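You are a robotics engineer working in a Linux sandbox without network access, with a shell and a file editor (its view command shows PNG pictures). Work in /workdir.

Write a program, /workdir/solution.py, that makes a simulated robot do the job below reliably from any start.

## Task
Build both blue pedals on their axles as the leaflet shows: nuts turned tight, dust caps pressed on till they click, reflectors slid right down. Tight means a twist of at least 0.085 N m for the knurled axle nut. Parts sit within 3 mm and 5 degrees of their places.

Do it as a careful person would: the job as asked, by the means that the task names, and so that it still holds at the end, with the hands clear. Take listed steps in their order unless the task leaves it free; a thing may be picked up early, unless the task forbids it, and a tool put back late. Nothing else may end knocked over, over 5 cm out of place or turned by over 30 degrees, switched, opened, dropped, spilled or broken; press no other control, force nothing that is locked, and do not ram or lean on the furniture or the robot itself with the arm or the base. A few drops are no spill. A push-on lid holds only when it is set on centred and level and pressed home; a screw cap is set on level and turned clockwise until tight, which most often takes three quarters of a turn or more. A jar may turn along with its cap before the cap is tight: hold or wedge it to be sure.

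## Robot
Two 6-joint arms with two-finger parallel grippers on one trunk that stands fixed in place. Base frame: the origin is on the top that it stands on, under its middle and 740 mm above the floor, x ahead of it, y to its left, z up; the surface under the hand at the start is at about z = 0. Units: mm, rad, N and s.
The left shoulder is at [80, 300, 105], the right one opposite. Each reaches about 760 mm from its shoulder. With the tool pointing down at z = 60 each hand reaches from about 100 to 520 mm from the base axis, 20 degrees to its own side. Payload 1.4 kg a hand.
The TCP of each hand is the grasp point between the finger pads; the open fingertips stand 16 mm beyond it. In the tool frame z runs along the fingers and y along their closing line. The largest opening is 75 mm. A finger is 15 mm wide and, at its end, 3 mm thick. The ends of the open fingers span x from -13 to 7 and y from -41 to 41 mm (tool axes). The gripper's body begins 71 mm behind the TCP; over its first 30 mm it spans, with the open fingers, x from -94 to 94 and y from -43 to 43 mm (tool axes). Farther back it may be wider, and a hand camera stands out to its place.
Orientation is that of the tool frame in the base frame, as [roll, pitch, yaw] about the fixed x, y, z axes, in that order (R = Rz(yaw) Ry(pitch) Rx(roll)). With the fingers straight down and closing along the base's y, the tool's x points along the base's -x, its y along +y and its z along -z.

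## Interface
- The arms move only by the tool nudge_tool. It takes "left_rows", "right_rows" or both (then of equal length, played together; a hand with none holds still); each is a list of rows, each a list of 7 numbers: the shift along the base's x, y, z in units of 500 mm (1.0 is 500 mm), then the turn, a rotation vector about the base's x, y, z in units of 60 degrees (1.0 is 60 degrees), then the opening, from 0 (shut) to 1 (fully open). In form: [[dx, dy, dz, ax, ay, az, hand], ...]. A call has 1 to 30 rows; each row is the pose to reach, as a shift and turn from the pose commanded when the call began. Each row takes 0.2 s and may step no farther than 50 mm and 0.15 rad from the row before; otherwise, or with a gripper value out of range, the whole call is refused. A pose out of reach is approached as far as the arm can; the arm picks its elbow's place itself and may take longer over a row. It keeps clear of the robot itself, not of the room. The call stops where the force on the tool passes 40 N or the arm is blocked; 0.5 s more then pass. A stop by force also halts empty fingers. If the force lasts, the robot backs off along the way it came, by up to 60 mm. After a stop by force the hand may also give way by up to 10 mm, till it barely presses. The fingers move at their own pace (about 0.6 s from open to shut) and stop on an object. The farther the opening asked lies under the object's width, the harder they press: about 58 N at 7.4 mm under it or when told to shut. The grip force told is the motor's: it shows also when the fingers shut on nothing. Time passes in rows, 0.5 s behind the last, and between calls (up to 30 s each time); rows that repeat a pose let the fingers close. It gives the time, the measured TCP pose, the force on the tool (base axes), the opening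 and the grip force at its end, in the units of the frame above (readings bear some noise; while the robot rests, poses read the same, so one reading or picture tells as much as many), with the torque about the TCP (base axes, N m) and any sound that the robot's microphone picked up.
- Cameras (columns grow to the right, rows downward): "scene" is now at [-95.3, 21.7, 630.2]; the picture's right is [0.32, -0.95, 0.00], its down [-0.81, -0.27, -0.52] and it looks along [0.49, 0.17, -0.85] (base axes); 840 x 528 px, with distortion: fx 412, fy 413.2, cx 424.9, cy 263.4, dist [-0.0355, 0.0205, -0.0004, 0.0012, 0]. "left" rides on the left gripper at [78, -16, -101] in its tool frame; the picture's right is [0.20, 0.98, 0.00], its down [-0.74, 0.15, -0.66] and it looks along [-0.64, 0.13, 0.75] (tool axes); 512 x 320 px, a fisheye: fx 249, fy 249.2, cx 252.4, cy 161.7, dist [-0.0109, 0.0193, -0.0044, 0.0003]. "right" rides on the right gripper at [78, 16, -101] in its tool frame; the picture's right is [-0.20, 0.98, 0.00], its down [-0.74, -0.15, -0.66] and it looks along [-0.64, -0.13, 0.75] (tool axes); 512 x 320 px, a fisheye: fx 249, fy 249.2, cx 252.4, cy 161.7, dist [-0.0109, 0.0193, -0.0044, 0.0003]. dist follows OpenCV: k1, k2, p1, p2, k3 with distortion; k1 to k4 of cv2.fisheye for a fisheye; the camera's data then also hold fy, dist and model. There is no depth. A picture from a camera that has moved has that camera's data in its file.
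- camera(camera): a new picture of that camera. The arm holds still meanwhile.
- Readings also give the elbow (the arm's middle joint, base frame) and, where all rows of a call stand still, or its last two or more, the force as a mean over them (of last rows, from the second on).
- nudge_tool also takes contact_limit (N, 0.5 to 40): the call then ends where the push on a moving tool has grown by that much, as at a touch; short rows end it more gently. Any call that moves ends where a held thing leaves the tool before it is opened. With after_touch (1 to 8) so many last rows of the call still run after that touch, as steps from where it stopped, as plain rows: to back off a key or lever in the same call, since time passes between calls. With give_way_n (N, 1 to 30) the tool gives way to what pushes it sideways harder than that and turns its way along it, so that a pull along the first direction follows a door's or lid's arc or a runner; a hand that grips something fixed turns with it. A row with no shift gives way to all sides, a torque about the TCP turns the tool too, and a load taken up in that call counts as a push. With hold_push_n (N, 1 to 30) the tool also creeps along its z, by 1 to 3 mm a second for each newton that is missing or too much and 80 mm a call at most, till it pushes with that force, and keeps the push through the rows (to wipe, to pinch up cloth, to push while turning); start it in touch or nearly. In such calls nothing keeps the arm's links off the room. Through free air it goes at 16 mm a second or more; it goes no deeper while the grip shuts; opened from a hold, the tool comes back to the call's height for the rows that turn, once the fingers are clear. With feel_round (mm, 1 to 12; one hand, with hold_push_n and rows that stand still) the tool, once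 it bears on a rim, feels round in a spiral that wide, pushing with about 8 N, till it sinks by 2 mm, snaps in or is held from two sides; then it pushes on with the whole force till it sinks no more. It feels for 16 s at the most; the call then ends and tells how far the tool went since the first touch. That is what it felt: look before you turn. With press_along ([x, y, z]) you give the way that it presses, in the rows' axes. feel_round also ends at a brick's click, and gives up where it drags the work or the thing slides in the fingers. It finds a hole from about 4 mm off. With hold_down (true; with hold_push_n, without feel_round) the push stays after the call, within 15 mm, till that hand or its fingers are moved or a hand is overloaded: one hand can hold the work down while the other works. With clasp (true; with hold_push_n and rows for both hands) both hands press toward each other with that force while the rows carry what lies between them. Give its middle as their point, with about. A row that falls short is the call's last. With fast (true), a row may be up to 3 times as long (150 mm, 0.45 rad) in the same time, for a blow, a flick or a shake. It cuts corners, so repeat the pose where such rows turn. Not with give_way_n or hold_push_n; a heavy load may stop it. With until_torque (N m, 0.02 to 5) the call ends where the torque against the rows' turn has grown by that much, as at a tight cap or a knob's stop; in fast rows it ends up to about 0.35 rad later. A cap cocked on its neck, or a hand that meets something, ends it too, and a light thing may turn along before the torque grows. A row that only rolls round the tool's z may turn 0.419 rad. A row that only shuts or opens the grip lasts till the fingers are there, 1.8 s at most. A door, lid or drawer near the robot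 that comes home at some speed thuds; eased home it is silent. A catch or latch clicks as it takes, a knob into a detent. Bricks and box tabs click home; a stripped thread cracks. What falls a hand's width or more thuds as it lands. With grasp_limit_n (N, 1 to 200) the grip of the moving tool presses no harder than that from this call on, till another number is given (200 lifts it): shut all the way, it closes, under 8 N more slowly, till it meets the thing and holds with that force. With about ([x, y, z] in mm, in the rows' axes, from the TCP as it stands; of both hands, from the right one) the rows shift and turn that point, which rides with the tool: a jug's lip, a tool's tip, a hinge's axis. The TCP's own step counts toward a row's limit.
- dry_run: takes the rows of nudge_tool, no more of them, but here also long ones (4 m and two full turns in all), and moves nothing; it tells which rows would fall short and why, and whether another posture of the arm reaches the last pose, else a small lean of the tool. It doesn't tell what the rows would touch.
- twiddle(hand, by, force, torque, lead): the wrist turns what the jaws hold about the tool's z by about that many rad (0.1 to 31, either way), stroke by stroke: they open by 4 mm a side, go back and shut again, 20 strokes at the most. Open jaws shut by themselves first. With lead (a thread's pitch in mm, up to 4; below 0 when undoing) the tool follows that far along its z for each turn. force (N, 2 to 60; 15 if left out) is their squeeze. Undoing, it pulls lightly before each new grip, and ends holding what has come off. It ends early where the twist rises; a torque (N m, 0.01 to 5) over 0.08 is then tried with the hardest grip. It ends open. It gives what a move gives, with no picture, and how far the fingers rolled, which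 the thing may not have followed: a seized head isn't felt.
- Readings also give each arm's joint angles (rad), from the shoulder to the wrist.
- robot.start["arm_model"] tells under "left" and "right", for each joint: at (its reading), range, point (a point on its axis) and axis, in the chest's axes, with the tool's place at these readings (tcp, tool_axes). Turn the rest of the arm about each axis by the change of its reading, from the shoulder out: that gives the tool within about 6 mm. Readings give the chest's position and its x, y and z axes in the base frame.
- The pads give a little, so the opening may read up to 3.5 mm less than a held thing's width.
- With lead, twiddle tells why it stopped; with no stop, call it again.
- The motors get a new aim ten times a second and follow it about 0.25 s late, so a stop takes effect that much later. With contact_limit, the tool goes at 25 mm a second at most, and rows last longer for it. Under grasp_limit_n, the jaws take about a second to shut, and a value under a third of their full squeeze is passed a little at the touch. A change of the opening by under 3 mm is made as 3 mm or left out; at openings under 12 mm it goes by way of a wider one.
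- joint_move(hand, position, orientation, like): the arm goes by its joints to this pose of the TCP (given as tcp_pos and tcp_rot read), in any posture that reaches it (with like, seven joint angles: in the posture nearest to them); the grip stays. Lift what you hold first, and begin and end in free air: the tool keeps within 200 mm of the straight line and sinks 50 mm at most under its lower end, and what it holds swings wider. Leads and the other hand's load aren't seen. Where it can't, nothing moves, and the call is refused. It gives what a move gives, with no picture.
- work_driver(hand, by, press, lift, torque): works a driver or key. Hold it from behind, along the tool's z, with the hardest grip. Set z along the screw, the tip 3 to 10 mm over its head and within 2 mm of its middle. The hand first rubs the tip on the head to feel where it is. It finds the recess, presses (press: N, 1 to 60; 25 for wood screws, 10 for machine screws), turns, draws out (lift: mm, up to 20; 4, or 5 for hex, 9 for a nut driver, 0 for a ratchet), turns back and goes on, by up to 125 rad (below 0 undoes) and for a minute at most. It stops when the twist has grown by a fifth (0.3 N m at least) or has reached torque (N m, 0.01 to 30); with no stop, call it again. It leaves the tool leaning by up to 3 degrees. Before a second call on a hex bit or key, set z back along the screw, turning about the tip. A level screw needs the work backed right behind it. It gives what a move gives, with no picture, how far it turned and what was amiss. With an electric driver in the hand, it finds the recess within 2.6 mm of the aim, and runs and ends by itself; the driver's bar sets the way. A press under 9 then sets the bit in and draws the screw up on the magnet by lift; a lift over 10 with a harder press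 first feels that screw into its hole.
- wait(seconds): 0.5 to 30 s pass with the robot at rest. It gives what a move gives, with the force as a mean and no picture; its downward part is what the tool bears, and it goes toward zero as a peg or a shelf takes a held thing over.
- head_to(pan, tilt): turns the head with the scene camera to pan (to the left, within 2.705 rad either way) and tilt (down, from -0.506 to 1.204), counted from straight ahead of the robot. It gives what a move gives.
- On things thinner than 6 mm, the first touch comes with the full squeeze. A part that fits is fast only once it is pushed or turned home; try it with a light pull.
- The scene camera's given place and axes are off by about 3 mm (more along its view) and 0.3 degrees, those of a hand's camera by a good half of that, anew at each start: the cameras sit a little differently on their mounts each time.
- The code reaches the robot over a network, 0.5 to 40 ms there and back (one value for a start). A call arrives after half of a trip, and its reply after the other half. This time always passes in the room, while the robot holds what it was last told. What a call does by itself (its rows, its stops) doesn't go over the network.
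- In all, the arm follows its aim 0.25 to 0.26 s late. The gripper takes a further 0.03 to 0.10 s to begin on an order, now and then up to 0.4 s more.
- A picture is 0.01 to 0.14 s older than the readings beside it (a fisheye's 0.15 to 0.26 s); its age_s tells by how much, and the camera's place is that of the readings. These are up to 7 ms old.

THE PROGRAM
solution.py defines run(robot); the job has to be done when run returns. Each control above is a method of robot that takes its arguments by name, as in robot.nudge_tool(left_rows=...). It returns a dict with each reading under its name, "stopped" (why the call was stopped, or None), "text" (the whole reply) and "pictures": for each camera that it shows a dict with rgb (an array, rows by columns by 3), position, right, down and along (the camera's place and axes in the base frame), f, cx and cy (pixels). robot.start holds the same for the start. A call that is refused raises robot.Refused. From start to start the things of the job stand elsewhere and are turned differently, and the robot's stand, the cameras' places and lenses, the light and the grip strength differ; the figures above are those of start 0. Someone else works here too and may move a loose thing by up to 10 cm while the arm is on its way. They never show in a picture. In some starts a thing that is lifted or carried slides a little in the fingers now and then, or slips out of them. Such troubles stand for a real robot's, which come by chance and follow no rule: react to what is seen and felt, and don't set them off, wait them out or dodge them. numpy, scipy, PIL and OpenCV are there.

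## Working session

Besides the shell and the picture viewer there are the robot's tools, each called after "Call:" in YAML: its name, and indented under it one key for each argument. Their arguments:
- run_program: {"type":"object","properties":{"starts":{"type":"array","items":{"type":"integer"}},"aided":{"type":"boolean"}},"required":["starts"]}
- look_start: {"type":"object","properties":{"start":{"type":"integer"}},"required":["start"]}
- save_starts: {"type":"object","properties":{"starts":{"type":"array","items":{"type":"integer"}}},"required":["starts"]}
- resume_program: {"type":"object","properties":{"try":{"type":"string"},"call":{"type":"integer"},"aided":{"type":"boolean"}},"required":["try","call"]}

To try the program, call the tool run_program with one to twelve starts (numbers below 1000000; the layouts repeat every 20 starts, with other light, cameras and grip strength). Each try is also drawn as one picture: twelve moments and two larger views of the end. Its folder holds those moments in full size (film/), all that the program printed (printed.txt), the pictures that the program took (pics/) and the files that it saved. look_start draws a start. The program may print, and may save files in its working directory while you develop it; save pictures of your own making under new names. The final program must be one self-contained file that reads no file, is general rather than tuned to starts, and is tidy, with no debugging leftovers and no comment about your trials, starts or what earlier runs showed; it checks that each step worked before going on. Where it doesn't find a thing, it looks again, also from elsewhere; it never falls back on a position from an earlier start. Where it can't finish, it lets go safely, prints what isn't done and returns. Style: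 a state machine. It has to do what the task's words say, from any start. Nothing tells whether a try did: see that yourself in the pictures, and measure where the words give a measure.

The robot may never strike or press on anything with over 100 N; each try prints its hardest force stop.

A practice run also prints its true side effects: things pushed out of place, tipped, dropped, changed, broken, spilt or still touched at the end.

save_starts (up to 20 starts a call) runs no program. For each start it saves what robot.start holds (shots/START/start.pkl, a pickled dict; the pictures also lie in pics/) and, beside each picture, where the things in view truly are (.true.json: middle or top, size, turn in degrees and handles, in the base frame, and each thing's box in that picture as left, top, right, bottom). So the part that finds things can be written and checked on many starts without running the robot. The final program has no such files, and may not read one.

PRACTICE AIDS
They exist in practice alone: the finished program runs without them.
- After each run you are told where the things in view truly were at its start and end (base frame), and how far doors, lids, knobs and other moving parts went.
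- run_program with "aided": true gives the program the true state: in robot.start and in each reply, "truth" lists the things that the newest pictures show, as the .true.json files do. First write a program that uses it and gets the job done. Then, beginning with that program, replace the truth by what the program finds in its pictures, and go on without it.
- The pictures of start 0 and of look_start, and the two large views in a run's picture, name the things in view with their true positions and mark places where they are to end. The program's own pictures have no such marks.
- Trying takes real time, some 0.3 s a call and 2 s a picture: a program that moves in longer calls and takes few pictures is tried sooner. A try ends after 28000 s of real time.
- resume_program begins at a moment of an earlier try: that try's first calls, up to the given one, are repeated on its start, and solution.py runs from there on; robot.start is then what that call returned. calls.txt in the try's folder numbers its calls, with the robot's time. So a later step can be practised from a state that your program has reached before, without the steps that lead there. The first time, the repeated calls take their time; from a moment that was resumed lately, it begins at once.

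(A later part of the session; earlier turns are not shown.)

View /workdir/start0/pics/000_scene.png

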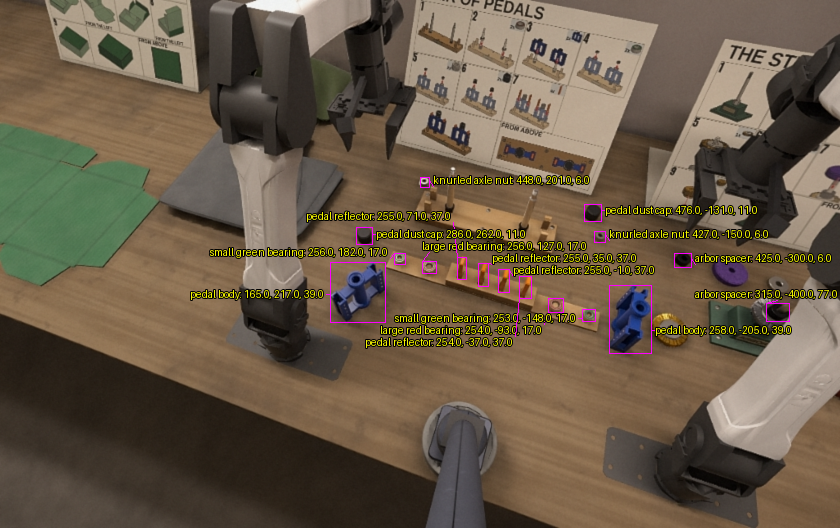

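```bash
cd /workdir && awk '/approach green/{f=1} f' runs/018_start0/notes.txt | grep -v "open \[" | cut -c1-170 | head -330
```

```text
#186 == approach green left cost 1.4 lean 12 -120 -120 from [257.1 183.5  13. ]
#188    seek green 0.78 at [257.1 183.5  13. ] moved [ 0.  0. -0.] [-0. -0.  0.] true-est [-1.1 -1.5  0.5] tilt 0 est 0.0
#197    seek green 0.70 at [257.1 183.5  13. ] moved [-0. -0.  0.] [-0. -0.  0.] true-est [-1.1 -1.5  0.5] tilt 0 est 0.0
#197 == grasp 
#198    glide to z 31.1 miss [0.5 0.3 0.4] F [-0.1, 0.7, 2.6] w 33.3
#200    seek green 0.56 at [257.5 184.   12.8] moved [ 0.4 -0.2  0.3] [-0.1 -0.1 -0. ] true-est [-0.5 -1.   0.7] tilt 0 est 0.1
#202    seek green 0.48 at [257.1 184.1  32.4] moved [-0.1  0.   0. ] [-0.1 -0.2  0. ] true-est [-1.1 -1.1  0.1] tilt 0 est 0.1
#202 == bring 
#204    seek green 0.52 at [385.5 131.5 146.5] moved [-0.  0.  0.] [-0.1 -0.1  0. ] true-est [-0.5 -1.5 -0. ] tilt 0 est 0.7
#204 == align 
#213    seek green 0.53 at [385.3 131.4 131.9] moved [-0.  0.  0.] [-0.1 -0.1  0. ] true-est [-0.3 -1.4 -0.4] tilt 1 est 0.1
#213 == insert 
#214    glide to z 139.6 miss [0.1 0.  0.5] F [5.6, -2.6, 3.3] w 17.6
#215    glide to z 132.6 miss [-0.1  0.2  1.3] F [5.3, -2.3, 3.3] w 17.6
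#215 == release 
#217 == check 
#218    seek green 0.57 at [385.5 131.2 112.5] moved [-0.1 -0.  -0.2] [-0. -0.  0.] true-est [-0.5 -1.2  1. ] tilt 0 est 0.0
#218 == approach green left cost 1.6 lean 18 -150 -135 from [ 253.9 -146.8   13. ]
#220    seek green 0.75 at [ 253.9 -146.8   13. ] moved [0. 0. 0.] [-0. -0. -0.] true-est [-0.9 -1.2  0.5] tilt 0 est 0.0
#223    seek green 0.72 at [ 253.9 -146.8   13. ] moved [-0. -0.  0.] [-0. -0.  0.] true-est [-0.9 -1.2  0.5] tilt 0 est 0.0
#223 == grasp 
#224    glide to z 31.4 miss [-0.1  0.4  0.2] F [-0.2, 0.1, 2.6] w 32.6
#226    seek green 0.69 at [ 254.1 -146.9   13.1] moved [ 0.1 -0.2  0.2] [-0.1 -0.1 -0. ] true-est [-0.1 -1.1  0.4] tilt 0 est 0.1
#228    seek green 0.58 at [ 253.9 -146.7   33. ] moved [-0.  0.  0.] [-0.1 -0.1 -0. ] true-est [ 0.1 -1.3 -0.5] tilt 0 est 0.4
#228 == bring 
#230    seek green 0.60 at [389.   -7.2 143.5] moved [-0.  0.  0.] [-0. -0. -0.] true-est [-1.  -0.8 -0. ] tilt 0 est 0.4
#230 == align 
#237    seek green 0.57 at [385.1  -8.6 132.4] moved [-0.  0.  0.] [-0.1 -0.1 -0. ] true-est [-0.1 -1.4  0.1] tilt 0 est 0.1
#237 == insert 
#238    glide to z 139.5 miss [-0.2  0.3  1.9] F [6.3, -5.0, 3.0] w 17.6
#239    glide to z 132.5 miss [-0.   0.3  2.3] F [6.3, -5.4, 3.0] w 17.6
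#239 == release 
#241 == check 
#242    seek green 0.59 at [385.7  -8.6 113.2] moved [0.2 0.2 0.5] [-0.  0. -0.] true-est [-0.7 -1.4 -0.7] tilt 5 est 0.0
#242 == approach nut left cost 2.4 lean 12 -15 -120 from [449.  202.6   0. ]
#244    seek nut 0.69 at [449.1 201.8   0. ] moved [ 0.1 -0.8  0. ] [-0. -0.  0.] true-est [-1.1 -0.8  0.5] tilt 0 est 0.0
#246    seek nut 0.65 at [449.1 201.8   0. ] moved [-0.  0.  0.] [-0. -0.  0.] true-est [-1.1 -0.8  0.5] tilt 0 est 0.0
#246 == grasp 
#247    glide to z 19.1 miss [ 1.2 -0.   1.8] F [-0.5, 0.9, 2.7] w 32.6
#248    glide to z 19.1 miss [ 0.9 -0.1  1.5] F [-0.1, 0.6, 1.9] w 32.6
#250    seek nut 0.58 at [449.3 202.1   0.1] moved [0.1 0.  0.2] [-0.1 -0.2 -0. ] true-est [-1.3 -0.1  0.4] tilt 0 est 0.3
#252    seek nut 0.56 at [448.8 202.2  19.1] moved [-0.1  0.1  0. ] [-0.  -0.1 -0. ] true-est [-0.8 -0.2 -0.6] tilt 0 est 0.2
#252 == bring 
#254    seek nut 0.14 at [383.7 128.8 144. ] moved [0. 0. 0.] [0. 0. 0.] true-est [-0.7 -0.8 -0.5] tilt 1 est 0.4
#254 == align 
#260    seek nut 0.15 at [385.9 131.7 132.1] moved [0. 0. 0.] [0. 0. 0.] true-est [-0.9 -0.7 -0.6] tilt 0 est 0.1
#263    seek nut 0.16 at [385.5 131.1 132.5] moved [0. 0. 0.] [0. 0. 0.] true-est [-0.5 -1.1 -1. ] tilt 0 est 0.1
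#263 == insert 
#264    glide to z 146.5 miss [-0.   0.4  0.5] F [5.3, -3.4, 2.4] w 16.6
#264 == press_home 
#265    press 4 [385.3 131.7 124.6] F [-2.1, 0.7, 5.3]
#266    press 8 [385.  131.9 123.3] F [-1.6, 0.9, 12.2]
#269    seek nut 0.32 at [385.4 131.4 126. ] moved [0. 0. 0.] [0. 0. 0.] true-est [-0.4 -1.4 -0.5] tilt 0 est 0.1
#269 == release 
#269    open None grip 58.0 16.3
#271 == check 
#272    seek nut 0.66 at [385.7 131.3 126.4] moved [0.1 0.2 0.4] [-0. -0. -0.] true-est [-0.7 -1.4 -0.9] tilt 0 est 0.1
#272 == tighten nut left cost 0.0 lean 12 -57 -177 from [385.7 131.3 126.4]
#274    seek nut 0.70 at [385.6 131.4 126.5] moved [-0.1  0.   0.1] [ 0. -0.  0.] true-est [-0.6 -1.4 -1. ] tilt 0 est 0.1
#279    glide to z 145.6 miss [0.8 0.2 2.2] F [5.9, -3.9, 2.5] w 28.5
#289    seek nut 0.73 at [385.6 131.4 126.5] moved [ 0. -0.  0.] [ 0. -0.  0.] true-est [-0.6 -1.4 -1. ] tilt 0 est 0.1
#302    seek nut 0.76 at [385.6 131.4 125.6] moved [-0.  -0.   0.1] [ 0. -0.  0.] true-est [-0.6 -1.4 -1.1] tilt 0 est 0.2
#315    seek nut 0.75 at [385.6 131.4 124.6] moved [ 0. -0.  0.] [ 0. -0.  0.] true-est [-0.6 -1.4 -1.1] tilt 0 est 0.2
#328    seek nut 0.69 at [385.6 131.4 123.6] moved [-0. -0.  0.] [ 0. -0.  0.] true-est [-0.6 -1.3 -1.1] tilt 0 est 0.2
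#341    seek nut 0.74 at [385.6 131.3 122.6] moved [ 0. -0. -0.] [ 0. -0.  0.] true-est [-0.6 -1.3 -1.1] tilt 0 est 0.3
#354    seek nut 0.71 at [385.6 131.3 121.6] moved [-0. -0. -0.] [ 0. -0.  0.] true-est [-0.6 -1.3 -1.1] tilt 0 est 0.3
#367    seek nut 0.67 at [385.6 131.3 120.7] moved [ 0.  -0.  -0.2] [ 0. -0.  0.] true-est [-0.6 -1.3 -1.2] tilt 0 est 0.3
#372 == approach nut right cost 2.6 lean 18 30 -45 from [ 427.9 -149.4   -0. ]
#375    seek nut 0.70 at [ 427.9 -149.4   -0. ] moved [0. 0. 0.] [ 0. -0. -0.] true-est [-0.9 -0.6  0.5] tilt 0 est 0.0
#382    seek nut 0.58 at [ 427.9 -149.4    0. ] moved [0. 0. 0.] [-0. -0. -0.] true-est [-0.9 -0.6  0.5] tilt 0 est 0.0
#382 == grasp 
#383    glide to z 19.4 miss [ 1.2 -0.4  0.9] F [0.5, -0.7, 2.4] w 32.3
#385    seek nut 0.69 at [ 427.8 -150.5    1.2] moved [-0.6 -0.5  1.1] [ 0.8 -1.4  0. ] true-est [ 0.3 -0.4 -0.7] tilt 0 est 1.6
#387    seek nut 0.66 at [ 427.7 -150.6   21.4] moved [-0.1 -0.1  0.1] [ 0.2 -0.2 -0. ] true-est [ 0.5 -0.3 -1.9] tilt 0 est 1.7
#387 == bring 
#389    seek nut 0.57 at [382.6  -5.2 144.6] moved [ 0.3  0.3 -0.3] [-1.6  1.6  0. ] true-est [ 0.3 -0.9 -1.1] tilt 2 est 1.9
#389 == align 
#393    seek nut 0.55 at [386.3  -9.5 132.7] moved [ 0.1  0.1 -0.1] [-0.  0. -0.] true-est [-0.3 -0.5 -1.2] tilt 0 est 0.1
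#396    seek nut 0.56 at [385.3  -8.6 132.1] moved [ 0.1  0.1 -0.1] [ 0.  0. -0.] true-est [-0.3 -0.4 -1.6] tilt 1 est 0.1
#396 == insert 
#397    glide to z 145.5 miss [-0.3 -0.   1.3] F [5.5, 5.3, 3.0] w 16.3
#397 == press_home 
#398    press 4 [385.   -9.1 124.6] F [-3.6, -3.9, 3.8]
#399    press 8 [384.7  -9.3 123.6] F [0.2, -0.3, 12.0]
#402    seek nut 0.58 at [385.3  -9.  126.9] moved [ 0.   0.1 -0.1] [-0.   0.  -0.1] true-est [-0.3 -1.  -1.4] tilt 0 est 0.1
#402 == release 
#402    open None grip 58.0 16.3
#404 == check 
#405    seek nut 0.72 at [385.5  -8.8 126.6] moved [0.  0.  0.6] [ 0. -0. -0.] true-est [-0.5 -1.2 -1.1] tilt 0 est 0.0
#405 == tighten nut right cost 0.0 lean 24 12 -108 from [385.5  -8.8 126.6]
#407    seek nut 0.73 at [385.5  -8.8 126.6] moved [0. 0. 0.] [ 0. -0.  0.] true-est [-0.5 -1.2 -1.1] tilt 0 est 0.1
#409    glide to z 146.1 miss [ 1.5 -0.2  1.5] F [6.8, 4.7, 2.3] w 28.5
#419    seek nut 0.76 at [385.5  -8.8 126.6] moved [0. 0. 0.] [-0. -0. -0.] true-est [-0.5 -1.2 -1.1] tilt 0 est 0.1
#432    seek nut 0.76 at [385.5  -8.8 125.7] moved [-0.  -0.   0.1] [ 0. -0.  0.] true-est [-0.5 -1.2 -1.2] tilt 0 est 0.1
#445    seek nut 0.78 at [385.5  -8.8 124.6] moved [-0. -0. -0.] [-0. -0. -0.] true-est [-0.5 -1.2 -1.1] tilt 0 est 0.1
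#458    seek nut 0.76 at [385.5  -8.8 123.5] moved [ 0.   0.  -0.1] [ 0. -0. -0.] true-est [-0.5 -1.2 -1. ] tilt 0 est 0.1
#471    seek nut 0.78 at [385.5  -8.8 122.6] moved [0.  0.  0.1] [ 0. -0.  0.] true-est [-0.5 -1.2 -1.1] tilt 0 est 0.1
#484    seek nut 0.76 at [385.5  -8.8 121.6] moved [ 0.   0.  -0.1] [-0. -0. -0.] true-est [-0.5 -1.2 -1.1] tilt 0 est 0.1
#497    seek nut 0.71 at [385.5  -8.8 120.6] moved [ 0.   0.  -0.3] [-0. -0. -0.] true-est [-0.5 -1.2 -1.1] tilt 0 est 0.1
#502 == approach cap left cost 1.2 lean 12 -15 -120 from [286.5 263.7   0. ]
#506    seek cap 0.93 at [286.5 263.7   0. ] moved [-0. -0.  0.] [0. 0. 0.] true-est [-0.5 -1.7  0.5] tilt 0 est 0.0
#509    seek cap 0.90 at [286.5 263.6   0. ] moved [-0. -0.  0.] [-0.  0.  0.] true-est [-0.5 -1.6  0.5] tilt 0 est 0.0
#509 == grasp 
#510    glide to z 23.1 miss [0.6 0.  0.6] F [-0.3, 0.7, 2.2] w 41.6
#512    seek cap 0.70 at [286.7 263.9   0.2] moved [ 0.3 -0.1  0.3] [-0.  -0.1 -0. ] true-est [-0.7 -0.9  0.3] tilt 0 est 0.0
#514    seek cap 0.75 at [285.  264.3  19. ] moved [-0.1  0.   0.1] [-0. -0. -0.] true-est [-0.  -1.3 -0.5] tilt 0 est 0.3
#514 == bring 
#516    seek cap 0.75 at [384.9 129.7 143.8] moved [-0.  0. -0.] [-0. -0. -0.] true-est [ 0.1 -1.7 -0.3] tilt 0 est 0.3
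#516 == align 
#521    seek cap 0.74 at [385.3 131.3 136.3] moved [-0.  0.  0.] [-0. -0. -0.] true-est [-0.3 -1.3  0.2] tilt 0 est 0.3
#521 == insert 
#522    glide to z 147.7 miss [-1.1  0.1  1.8] F [6.0, -2.9, 2.4] w 25.6
#523    glide to z 140.2 miss [-0.3 -0.1  0.4] F [4.0, -2.1, 2.4] w 25.6
#523 == press_home 
#524    press 6 [384.9 131.3 114.5] F [-0.4, -0.7, 8.1]
#525    press 10 [384.6 131.5 113.5] F [-0.3, -0.2, 12.1]
#526    !! snap None
#526    press 14 [384.6 131.5 111.8] F [-0.6, -0.5, 17.7]
#527    press 18 [383.4 132.1 110.1] F [-1.2, -0.5, 22.5]
#529 == release 
#531 == check 
#532    seek cap 0.61 at [385.5 131.  114.8] moved [-0.2 -0.1 -0.2] [ 0. -0.  0.] true-est [-0.5 -1.   0.7] tilt 0 est 0.0
#532 == approach cap right cost 1.4 lean 18 30 -45 from [ 476.6 -129.5    0. ]
#535    seek cap 0.91 at [ 478.3 -129.4    0. ] moved [1.7 0.1 0. ] [-0. -0. -0.] true-est [-2.3 -1.6  0.5] tilt 0 est 0.0
#539    seek cap 0.96 at [ 476.8 -129.     0. ] moved [-1.3  0.5  0. ] [-0. -0. -0.] true-est [-0.8 -2.   0.5] tilt 0 est 0.0
#539 == grasp 
#540    glide to z 23.4 miss [ 0.7 -0.3  1.3] F [-0.2, 1.4, 3.1] w 41.6
#541    glide to z 23.4 miss [ 1.1 -0.4  0.9] F [3.5, 1.3, 1.0] w 41.6
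#543    seek cap 0.75 at [ 477.1 -129.8    0. ] moved [-0.  -0.   0.1] [ 0.  -0.1  0. ] true-est [-0.1 -1.2  0.5] tilt 0 est 0.2
#545    seek cap 0.77 at [ 477.1 -130.2   20.2] moved [-0.1 -0.   0.1] [ 0.  -0.1  0. ] true-est [-0.1 -0.8 -0.7] tilt 0 est 0.2
#545 == bring 
#547    seek cap 0.70 at [380.9  -4.8 147.6] moved [-0.1 -0.   0.1] [ 0. -0.  0.] true-est [ 0.1 -1.1 -0.1] tilt 0 est 0.2
#547 == align 
#551    seek cap 0.75 at [386.3 -10.5 135.4] moved [-0.1 -0.   0.1] [ 0.1 -0.1  0. ] true-est [ 0.7 -1.4 -0.9] tilt 0 est 0.4
#555    seek cap 0.77 at [385.3  -8.5 135.7] moved [-0. -0.  0.] [ 0.1 -0.1  0. ] true-est [-0.3 -1.5 -1.2] tilt 0 est 0.1
#555 == insert 
#556    glide to z 148.1 miss [-0.   0.   2.6] F [5.9, 5.4, 3.5] w 25.6
#557    glide to z 140.6 miss [ 0.  -0.1  2.3] F [5.5, 5.3, 3.2] w 25.6
#557 == press_home 
#558    press 6 [384.7  -9.6 114.6] F [-3.6, -3.0, 5.8]
#559    !! snap None
#559    press 10 [384.9  -9.5 112.7] F [-0.8, -0.8, 12.1]
#560    press 14 [384.7  -9.6 111.9] F [-0.7, -0.4, 19.4]
#562 == release 
#564 == check 
#565    seek cap 0.52 at [385.5  -8.9 115.7] moved [ 0.1 -0.1  0.7] [-0. -0. -0.] true-est [-0.5 -1.1 -0.2] tilt 0 est 0.0
#565 == approach reflector left cost 1.8 lean 12 -90 90 from [255.6  36.5   5. ]
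#568    seek reflector 0.62 at [255.7  36.5   5. ] moved [ 0. -0.  0.] [ 0. -0. -0.] true-est [-0.7 -1.5 -0. ] tilt 0 est 0.0
#570    seek reflector 0.43 at [255.7  36.5   5. ] moved [ 0. -0. -0.] [ 0. -0. -0.] true-est [-0.7 -1.5 -0. ] tilt 0 est 0.0
#570 == grasp 
#571    glide to z 77.1 miss [ 0.5 -0.2  0.9] F [-0.3, 0.0, 2.2] w 20.8
#573    seek reflector 0.51 at [255.2  36.6   4.5] moved [-0.1  0.  -0. ] [-0.  -0.  -0.1] true-est [-0.2 -1.5  0.5] tilt 0 est 0.1
#575    seek reflector 0.55 at [255.4  37.4  37.7] moved [ 0.7 -0.   0.1] [-0.  -0.5 -0.4] true-est [-1.1 -1.5  0.3] tilt 0 est 0.5
#575 == bring 
#577    seek reflector 0.56 at [385.3 169.1 112.9] moved [ 0.2  0.  -0. ] [ 0.  -0.2  0. ] true-est [-1.3 -1.   1.1] tilt 1 est 0.3
#577 == align 
#582    seek reflector 0.57 at [385.7 169.1 105.5] moved [ 0. -0. -0.] [-0.  -0.1 -0.1] true-est [-0.7 -1.3  0.5] tilt 1 est 0.3
#588    seek reflector 0.56 at [385.5 168.6 104.7] moved [ 0.  0. -0.] [ 0. -0. -0.] true-est [-0.5 -1.6  0.3] tilt 1 est 0.1
#588 == insert 
#589    glide to z 167.1 miss [-1.4  1.   6.4] F [4.9, -2.6, 5.7] w 5.8
#590    glide to z 159.1 miss [-1.8  0.9 12.1] F [2.5, -0.4, 15.2] w 5.8
#591    glide to z 147.1 miss [ 2.9  0.7 21.3] F [1.5, 0.9, 17.3] w 6.1
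#592    glide to z 152.1 miss [ 2.3  0.4 16.3] F [-1.1, 0.9, 10.2] w 6.1
#593    glide to z 144.1 miss [ 2.8  0.2 24.1] F [2.1, -0.9, 19.3] w 6.1
#594    glide to z 132.1 miss [ 1.4  0.4 34.7] F [0.0, 1.6, 22.7] w 6.1
#594    XX Trouble('the reflector catches at a height of 94 mm')
#594 == recover 
#595 == bring 
#597    seek reflector 0.44 at [381.  167.5 119.3] moved [-7.7  0.2  1.9] [ 0.1  6.9 -0.6] true-est [-0.4 -0.6 -0.1] tilt 8 est 6.0
#597 == align 
#601    seek reflector 0.46 at [384.5 167.8 105.7] moved [-0.4 -0.   0.5] [-0.   0.5  0.1] true-est [-0.8 -0.9  0.3] tilt 2 est 0.6
#603    seek reflector 0.47 at [386.  168.4 105.9] moved [ 0.  -0.   0.2] [-0.  -0.   0.1] true-est [-0.9 -0.5  0.1] tilt 1 est 0.3
#603 == insert 
#604    glide to z 164.7 miss [-1.2  0.8  7.2] F [4.6, -1.2, 6.1] w 6.1
#605    glide to z 156.7 miss [-1.3  0.5 13.3] F [0.5, 0.7, 14.8] w 6.1
#606    glide to z 144.7 miss [-2.6  1.  24.7] F [-1.2, -0.1, 19.2] w 6.1
#606    XX Trouble('the reflector catches at a height of 99 mm')
#606 == recover 
#607 == bring 
#609    seek reflector 0.55 at [390.  167.1 119.5] moved [-0.  0.  0.] [0.  0.1 0. ] true-est [-1.3 -1.3 -0.5] tilt 1 est 1.3
#609 == align 
#612    seek reflector 0.57 at [386.2 168.  106. ] moved [-0.  0.  0.] [-0.   0.   0.1] true-est [-1.1 -1.1  0. ] tilt 1 est 0.1
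#612 == insert 
#613    glide to z 164.6 miss [ 0.5 -0.4  1.7] F [5.3, -1.7, 2.8] w 6.1
#614    glide to z 149.6 miss [1.  0.1 2. ] F [4.6, -3.3, 2.7] w 6.1
#615    glide to z 134.6 miss [0.9 0.3 1.9] F [5.3, -2.4, 2.3] w 6.1
#616    glide to z 119.6 miss [ 0.4 -0.3  1.4] F [2.8, -1.1, 2.1] w 6.1
#616 == press_home 
#617    press 4 [385.5 168.4  47.6] F [-2.5, 0.3, 4.4]
#618    press 8 [385.1 168.5  46.7] F [-0.8, -0.1, 10.3]
#621    seek reflector 0.55 at [389.6 168.3  49.1] moved [3.2 0.  0.1] [ 0.  -3.4  0. ] true-est [-2.6 -1.3 -0.1] tilt 1 est 3.6
#621 == release 
#621    open None grip 57.9 6.1
#623 == check 
#624    seek reflector 0.54 at [385.5 168.3  49.9] moved [-0.1 -0.1  1.4] [ 0.2 -1.8 -0.2] true-est [-0.5 -1.1 -0.9] tilt 0 est 1.8
#624 == approach reflector left cost 2.2 lean 18 -90 90 from [255.4   0.3   5. ]
#626    seek reflector 0.65 at [255.4   0.3   5. ] moved [ 0. -0.  0.] [ 0. -0. -0.] true-est [-0.4 -1.3  0. ] tilt 0 est 0.0
#630    seek reflector 0.43 at [255.4   0.3   5. ] moved [ 0. -0. -0.] [ 0. -0. -0.] true-est [-0.4 -1.3  0. ] tilt 0 est 0.0
#630 == grasp 
#631    glide to z 77.4 miss [ 1.4 -0.   0.2] F [0.4, 0.2, 2.1] w 21.1
#633    seek reflector 0.57 at [255.3   0.5   4.7] moved [-0.6 -0.  -0.5] [-0.  -0.2 -0.1] true-est [-0.1 -1.5  0.3] tilt 0 est 0.3
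#635    seek reflector 0.61 at [255.6   2.4  35.8] moved [1.4 0.1 0. ] [ 0.1 -1.1 -0.3] true-est [-0.9 -1.2  0.2] tilt 0 est 1.4
#635 == bring 
#637    seek reflector 0.58 at [384.8  92.8 117.4] moved [ 0.2  0.  -0. ] [ 0.  -0.1 -0.1] true-est [-1.6 -0.9  0.6] tilt 1 est 0.3
#637 == align 
#646    seek reflector 0.56 at [382.8  94.8 104.3] moved [-1.2  0.2 -0.1] [ 0.2  0.9 -0.3] true-est [-0.4 -1.6  0.8] tilt 2 est 1.2
#652    seek reflector 0.50 at [384.9  94.3 105.6] moved [ 0.  -0.  -0.1] [-0.   0.   0.1] true-est [-0.8 -1.2  0.4] tilt 1 est 0.2
#652 == insert 
#653    glide to z 167.3 miss [-1.5  0.7  6.7] F [4.8, -3.1, 4.8] w 5.8
#654    glide to z 159.3 miss [-1.6  0.4 12.2] F [1.4, -1.3, 14.1] w 5.8
#655    glide to z 147.3 miss [-0.4  0.1 23. ] F [-0.1, 0.0, 15.9] w 5.8
#655    XX Trouble('the reflector catches at a height of 97 mm')
#655 == recover 
#656 == bring 
#658    seek reflector 0.53 at [385.6  92.2 118.7] moved [-1.6  0.7  0.7] [ 0.6  1.5 -1.2] true-est [-1.  -1.1  0.3] tilt 3 est 0.8
#658 == align 
#661    seek reflector 0.55 at [385.5  94.2 105.6] moved [ 0.1  0.  -0.1] [0.  0.1 0.2] true-est [-1.5 -1.2  0.4] tilt 2 est 0.1
#666    seek reflector 0.52 at [385.1  94.2 105. ] moved [ 0.1  0.  -0.1] [0.  0.1 0.2] true-est [-2.1 -1.2  1. ] tilt 2 est 0.1
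#666 == insert 
#667    glide to z 166.9 miss [-1.5  0.8  6.7] F [4.2, -2.3, 5.0] w 5.8
#668    glide to z 158.9 miss [-1.6  0.9 12.5] F [1.2, -1.3, 14.1] w 5.8
#669    glide to z 146.9 miss [ 4.3  0.9 21.9] F [1.3, -0.8, 16.1] w 5.8
#670    glide to z 151.9 miss [ 3.6  0.  16.7] F [-1.5, 2.4, 8.3] w 5.8
#671    glide to z 143.9 miss [ 3.9 -0.7 24.4] F [1.5, 1.3, 15.6] w 5.8
#672    glide to z 131.9 miss [ 4.1  0.1 35.4] F [-0.6, 1.4, 21.4] w 6.1
#672    XX Trouble('the reflector catches at a height of 95 mm')
#672 == recover 
#673 == bring 
#675    seek reflector 0.50 at [384.7  90.4 115.9] moved [-6.4 -0.  -3.3] [ 0.2  4.3 -0.5] true-est [-2.3 -1.7  6.2] tilt 11 est 3.0
#675 == align 
#679    seek reflector 0.51 at [386.5  94.5 104.2] moved [ 0.3  0.1 -0.3] [0.1 0.2 0. ] true-est [-2.8 -1.3  5.8] tilt 8 est 0.4
#684    seek reflector 0.59 at [386.1  94.  105.7] moved [ 0.1  0.  -0.1] [0.  0.1 0.1] true-est [-3.2 -1.   6.3] tilt 8 est 0.1
#684 == insert 
#685    glide to z 170.7 miss [ 0.5 -0.1  1.2] F [4.9, -3.2, 3.0] w 6.1
#686    glide to z 155.7 miss [ 0.1  0.4 15. ] F [3.7, -2.7, 8.0] w 6.1
#687    glide to z 147.7 miss [-0.7  0.3 21. ] F [-1.7, 1.3, 13.3] w 6.1
#688    glide to z 135.7 miss [-1.4  0.9 32.1] F [-4.6, 2.2, 17.4] w 6.1
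#688    XX Trouble('the reflector catches at a height of 91 mm')
#688 == recover 
#689 == bring 
#691    seek reflector 0.60 at [388.4  92.3 119.1] moved [ 0.   0.  -0.1] [0.  0.2 0.1] true-est [-3.8 -1.7  5.9] tilt 7 est 1.1
#691 == align 
#700    seek reflector 0.52 at [384.4  92.3 106.7] moved [ 0.1  0.  -0.1] [0.  0.1 0. ] true-est [-4.3 -1.4  6.3] tilt 8 est 0.4
#703    seek reflector 0.52 at [383.9  94.1 105.2] moved [ 0.1  0.  -0.1] [0.  0.1 0. ] true-est [-3.9 -1.1  6.8] tilt 8 est 0.1
#703 == insert 
#704    glide to z 171.0 miss [ 0.4 -0.1  2. ] F [4.3, -3.4, 3.8] w 6.1
#705    glide to z 156.0 miss [-0.5  0.1 14.5] F [1.7, -1.5, 10.5] w 6.1
#706    glide to z 148.0 miss [-0.8  0.2 21.2] F [0.2, 0.4, 16.6] w 6.1
#707    glide to z 136.0 miss [-1.1  0.8 32.3] F [-2.6, 1.9, 20.6] w 6.1
#707    XX Trouble('the reflector catches at a height of 92 mm')
#707 == recover 
#708 == bring 
#710    seek reflector 0.62 at [387.6  91.3 117.5] moved [-0.  0. -0.] [0.  0.1 0.1] true-est [-4.1 -1.7  6.5] tilt 7 est 1.0
#710 == align 
#715    seek reflector 0.58 at [385.4  92.8 105.7] moved [-0.   0.  -0.1] [0.  0.1 0. ] true-est [-4.4 -2.   7.3] tilt 8 est 0.2
#715 == insert 
#716    glide to z 171.1 miss [-0.9  0.6  1.7] F [1.8, -3.1, 1.0] w 6.1
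#717    glide to z 156.1 miss [-2.4  0.3 15.2] F [2.2, -3.3, 7.7] w 6.1
#718    glide to z 148.1 miss [-1.9  0.2 21. ] F [-1.6, -0.4, 17.5] w 6.1
#719    glide to z 136.1 miss [-2.4  0.7 32.2] F [-4.1, 2.6, 18.6] w 6.1
#719    XX Trouble('the reflector catches at a height of 91 mm')
#719 == recover 
#720 == bring 
#722    seek reflector 0.60 at [386.6  91.4 117.4] moved [ 0.  0. -0.] [0. 0. 0.] true-est [-4.2 -1.8  6.6] tilt 7 est 0.9
#722 == align 
#725    seek reflector 0.53 at [385.5  94.8 104.6] moved [ 0.  0. -0.] [ 0.   0.1 -0. ] true-est [-4.5 -1.9  6.4] tilt 8 est 0.0
#725 == insert 
#726    glide to z 171.2 miss [-0.3  0.8  2.7] F [5.0, -4.0, 3.5] w 6.1
#727    glide to z 156.2 miss [-2.3  1.8 14.6] F [3.5, -1.7, 7.5] w 6.1
#728    glide to z 148.2 miss [-2.4  1.5 20.6] F [-0.7, -0.2, 16.5] w 6.1
#729    glide to z 136.2 miss [-3.   2.2 31.7] F [-3.6, 1.4, 18.8] w 6.1
#729    XX Trouble('the reflector catches at a height of 91 mm')
#729 == recover 
#730 == bring 
#732    seek reflector 0.61 at [386.3  92.1 117.9] moved [-0.  0.  0.] [0. 0. 0.] true-est [-4.1 -1.4  7.1] tilt 8 est 0.7
#732 == align 
#735    seek reflector 0.57 at [385.5  94.5 105.9] moved [-0.  0. -0.] [0. 0. 0.] true-est [-4.5 -1.5  7.1] tilt 8 est 0.1
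#738    seek reflector 0.54 at [385.1  93.9 104.6] moved [ 0.  0. -0.] [0. 0. 0.] true-est [-4.  -1.9  7.4] tilt 8 est 0.0
#738 == insert 
#739    glide to z 171.2 miss [-0.4  0.5  2. ] F [5.4, -3.5, 2.8] w 6.1
#740    glide to z 156.2 miss [-1.6  1.4 15. ] F [3.0, -2.7, 7.6] w 6.1
#741    glide to z 148.2 miss [-1.4  1.3 21.1] F [-1.4, -0.6, 16.5] w 6.1
#742    glide to z 136.2 miss [-2.7  0.8 32.5] F [-1.7, 1.1, 21.4] w 6.1
#742    XX Trouble('the reflector catches at a height of 92 mm')
#742 == recover 
#743 == bring 
#745    seek reflector 0.64 at [387.3  92.5 117.5] moved [-0.1 -0.   0. ] [0. 0. 0.] true-est [-4.9 -1.7  6.6] tilt 7 est 0.8
#745 == align 
#748    seek reflector 0.61 at [385.4  93.5 105.3] moved [-0.  0. -0.] [ 0.  0. -0.] true-est [-4.4 -1.6  6.7] tilt 8 est 0.2
#756    seek reflector 0.57 at [385.3  94.2 105.5] moved [-0.  0. -0.] [-0.  0. -0.] true-est [-4.3 -1.2  6.5] tilt 8 est 0.1
#756 == insert 
#757    glide to z 171.2 miss [0.2 0.7 1.4] F [3.9, -3.4, 3.0] w 6.1
#758    glide to z 156.2 miss [-0.9  1.2 14.7] F [2.1, -2.4, 8.2] w 6.1
#759    glide to z 148.2 miss [-1.2  1.1 21. ] F [-2.7, 1.5, 13.7] w 6.1
#760    glide to z 136.2 miss [-1.9  1.8 32.1] F [-1.9, 1.8, 20.5] w 6.1
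#760    XX Trouble('the reflector catches at a height of 91 mm')
#760 == recover 
#761 == bring 
#763    seek reflector 0.59 at [388.2  90.3 118.1] moved [-0.  0.  0.] [0. 0. 0.] true-est [-4.8 -1.8  6.9] tilt 8 est 1.1
#763 == align 
#772    seek reflector 0.58 at [386.1  95.6 104.9] moved [-0.  0. -0.] [0. 0. 0.] true-est [-4.2 -1.5  7.1] tilt 8 est 0.1
#778    seek reflector 0.61 at [385.9  93.7 106.8] moved [-0.  0.  0.] [0. 0. 0.] true-est [-4.8 -1.8  7.2] tilt 8 est 0.2
#778 == insert 
#779    glide to z 171.2 miss [-0.1 -0.1  1.8] F [4.5, -4.2, 1.8] w 6.1
#780    glide to z 156.2 miss [-1.1  0.9 15.1] F [3.1, -1.3, 7.9] w 6.1
#781    glide to z 148.2 miss [-0.6  0.6 21. ] F [-1.0, 1.3, 14.4] w 6.1
#782    glide to z 136.2 miss [-2.  1. 32.] F [-3.8, 3.1, 17.1] w 6.1
#782    XX Trouble('the reflector catches at a height of 91 mm')
#782 == recover 
#783 == bring 
#785    seek reflector 0.60 at [387.6  92.2 118.4] moved [-0. -0.  0.] [0. 0. 0.] true-est [-5.1 -1.4  6.6] tilt 8 est 1.0
#785 == align 
#787    seek reflector 0.63 at [380.6  93.  107.1] moved [-3.1 -0.1  0.6] [-0.2  3.1  0.1] true-est [-3.2 -1.2  6.9] tilt 8 est 2.9
#794    seek reflector 0.55 at [383.5  93.8 105.2] moved [-0.1 -0.  -0.1] [-0.   0.2  0.1] true-est [-3.7 -1.9  5.8] tilt 5 est 0.2
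#794 == insert 
#795    glide to z 170.5 miss [0.5 0.5 1.9] F [4.5, -4.6, 3.3] w 6.1
#796    glide to z 155.5 miss [-1.2  1.  15.1] F [1.9, -3.0, 6.8] w 6.1
#797    glide to z 147.5 miss [-1.   0.8 21.2] F [-1.5, -0.1, 15.6] w 6.1
#798    glide to z 135.5 miss [-1.4  1.4 32.5] F [-4.8, 1.9, 18.7] w 6.1
#798    XX Trouble('the reflector catches at a height of 92 mm')
#798 == recover 
#799 == bring 
#801    seek reflector 0.63 at [389.5  90.7 118.3] moved [ 1.4  0.2 -0.1] [ 0.1 -1.2 -0. ] true-est [-4.4 -1.   5.7] tilt 5 est 2.0
#801 == align 
#810    seek reflector 0.66 at [386.   93.6 106.4] moved [ 0.1  0.  -0. ] [ 0.  -0.1  0. ] true-est [-3.8 -1.5  6.6] tilt 7 est 0.3
#814    seek reflector 0.57 at [384.5  91.7 105.7] moved [ 0.   0.  -0.1] [ 0.   0.1 -0. ] true-est [-4.5 -1.8  6.3] tilt 7 est 0.2
#819    seek reflector 0.63 at [385.3  93.4 105.9] moved [ 0.  0. -0.] [0. 0. 0.] true-est [-4.2 -1.5  6.1] tilt 6 est 0.2
#821    seek reflector 0.61 at [385.   92.9 105.3] moved [ 0.  0. -0.] [0.  0.1 0. ] true-est [-5.  -1.9  6.7] tilt 7 est 0.0
#821 == insert 
#822    glide to z 170.8 miss [0.2 0.2 2. ] F [2.3, -4.0, 3.5] w 6.1
```

```bash
cd /workdir && cat runs/018_start0/printed.txt | head -60; for s in 1 2 3; do echo; echo == $s; head -40 runs/018_start$s/printed.txt; done
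```

```text
insert: the reflector catches at a height of 94 mm
insert: the reflector catches at a height of 99 mm
insert: the reflector catches at a height of 97 mm
insert: the reflector catches at a height of 95 mm
insert: the reflector catches at a height of 91 mm
insert: the reflector catches at a height of 92 mm
insert: the reflector catches at a height of 91 mm
insert: the reflector catches at a height of 91 mm
insert: the reflector catches at a height of 92 mm
insert: the reflector catches at a height of 91 mm
insert: the reflector catches at a height of 91 mm
insert: the reflector catches at a height of 92 mm
insert: the reflector catches at a height of 92 mm
insert: the reflector catches at a height of 91 mm
insert: the reflector catches at a height of 91 mm
insert: the reflector catches at a height of 91 mm
insert: the reflector catches at a height of 92 mm
insert: the reflector catches at a height of 92 mm
insert: the reflector catches at a height of 92 mm
insert: the reflector catches at a height of 92 mm
insert: the reflector catches at a height of 92 mm
insert: the reflector catches at a height of 92 mm
insert: the reflector catches at a height of 92 mm
insert: the reflector catches at a height of 92 mm
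insert: the reflector catches at a height of 92 mm
insert: the reflector catches at a height of 92 mm
insert: the reflector catches at a height of 93 mm
insert: the reflector catches at a height of 92 mm
insert: the reflector catches at a height of 93 mm
insert: the reflector catches at a height of 92 mm
Not done: reflector
real 3192 s, cpu 95 s

== 1
grasp: the fingers met something
grasp: the fingers met something
grasp: the fingers met something
grasp: the fingers met something
press_home: the nut is not down
press_home: the nut is not down
press_home: the nut is not down
press_home: the nut is not down
insert: the nut catches at a height of 130 mm
align: stopped in row 5 (left hand): the held thing left the tool; the commanded pose is now the measured one
approach: the nut is not where it was
search: can't find the nut
search: can't find the nut
approach: the nut is not where it was
grasp: the fingers met something
search: can't find the nut
grasp: the fingers met something
search: can't find the nut
search: can't find the nut
search: can't find the nut
approach: the nut is not where it was
insert: the nut catches at a height of 132 mm
press_home: the nut is not down
press_home: the nut is not down
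press_home: the nut is not down
check: the nut is not where it was
press_home: the nut is not down
check: the nut is not where it was
approach: the nut is not where it was
approach: the nut is not where it was
Not done: nut, cap, reflector
real 3356 s, cpu 181 s

== 2
grasp: the fingers met something
approach: the green is not where it was
search: no free way
choose: no hand can take the green
choose: no hand can take the green
choose: no hand can take the green
choose: no hand can take the green
choose: no hand can take the green
choose: no hand can take the green
choose: no hand can take the green
choose: no hand can take the green
choose: no hand can take the green
choose: no hand can take the green
choose: no hand can take the green
choose: no hand can take the green
choose: no hand can take the green
Not done: green, nut, cap, reflector
real 750 s, cpu 142 s

== 3
grasp: the fingers met something
press_home: the nut is not down
press_home: the nut is not down
press_home: the nut is not down
press_home: the nut is not down
press_home: the nut is not down
press_home: the nut is not down
press_home: the nut is not down
press_home: the nut is not down
press_home: the nut is not down
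press_home: the nut is not down
insert: the nut catches at a height of 129 mm
insert: the nut catches at a height of 129 mm
insert: the nut catches at a height of 129 mm
press_home: the nut is not down
insert: the nut catches at a height of 129 mm
insert: the nut catches at a height of 129 mm
insert: the nut catches at a height of 129 mm
insert: the nut catches at a height of 129 mm
insert: the nut catches at a height of 129 mm
press_home: the nut is not down
insert: the nut catches at a height of 129 mm
insert: the nut catches at a height of 129 mm
insert: the nut catches at a height of 129 mm
insert: the nut catches at a height of 129 mm
insert: the nut catches at a height of 129 mm
insert: the nut catches at a height of 129 mm
press_home: the nut is not down
insert: the nut catches at a height of 129 mm
insert: the nut catches at a height of 130 mm
Not done: nut, cap, reflector
real 1522 s, cpu 63 s
```

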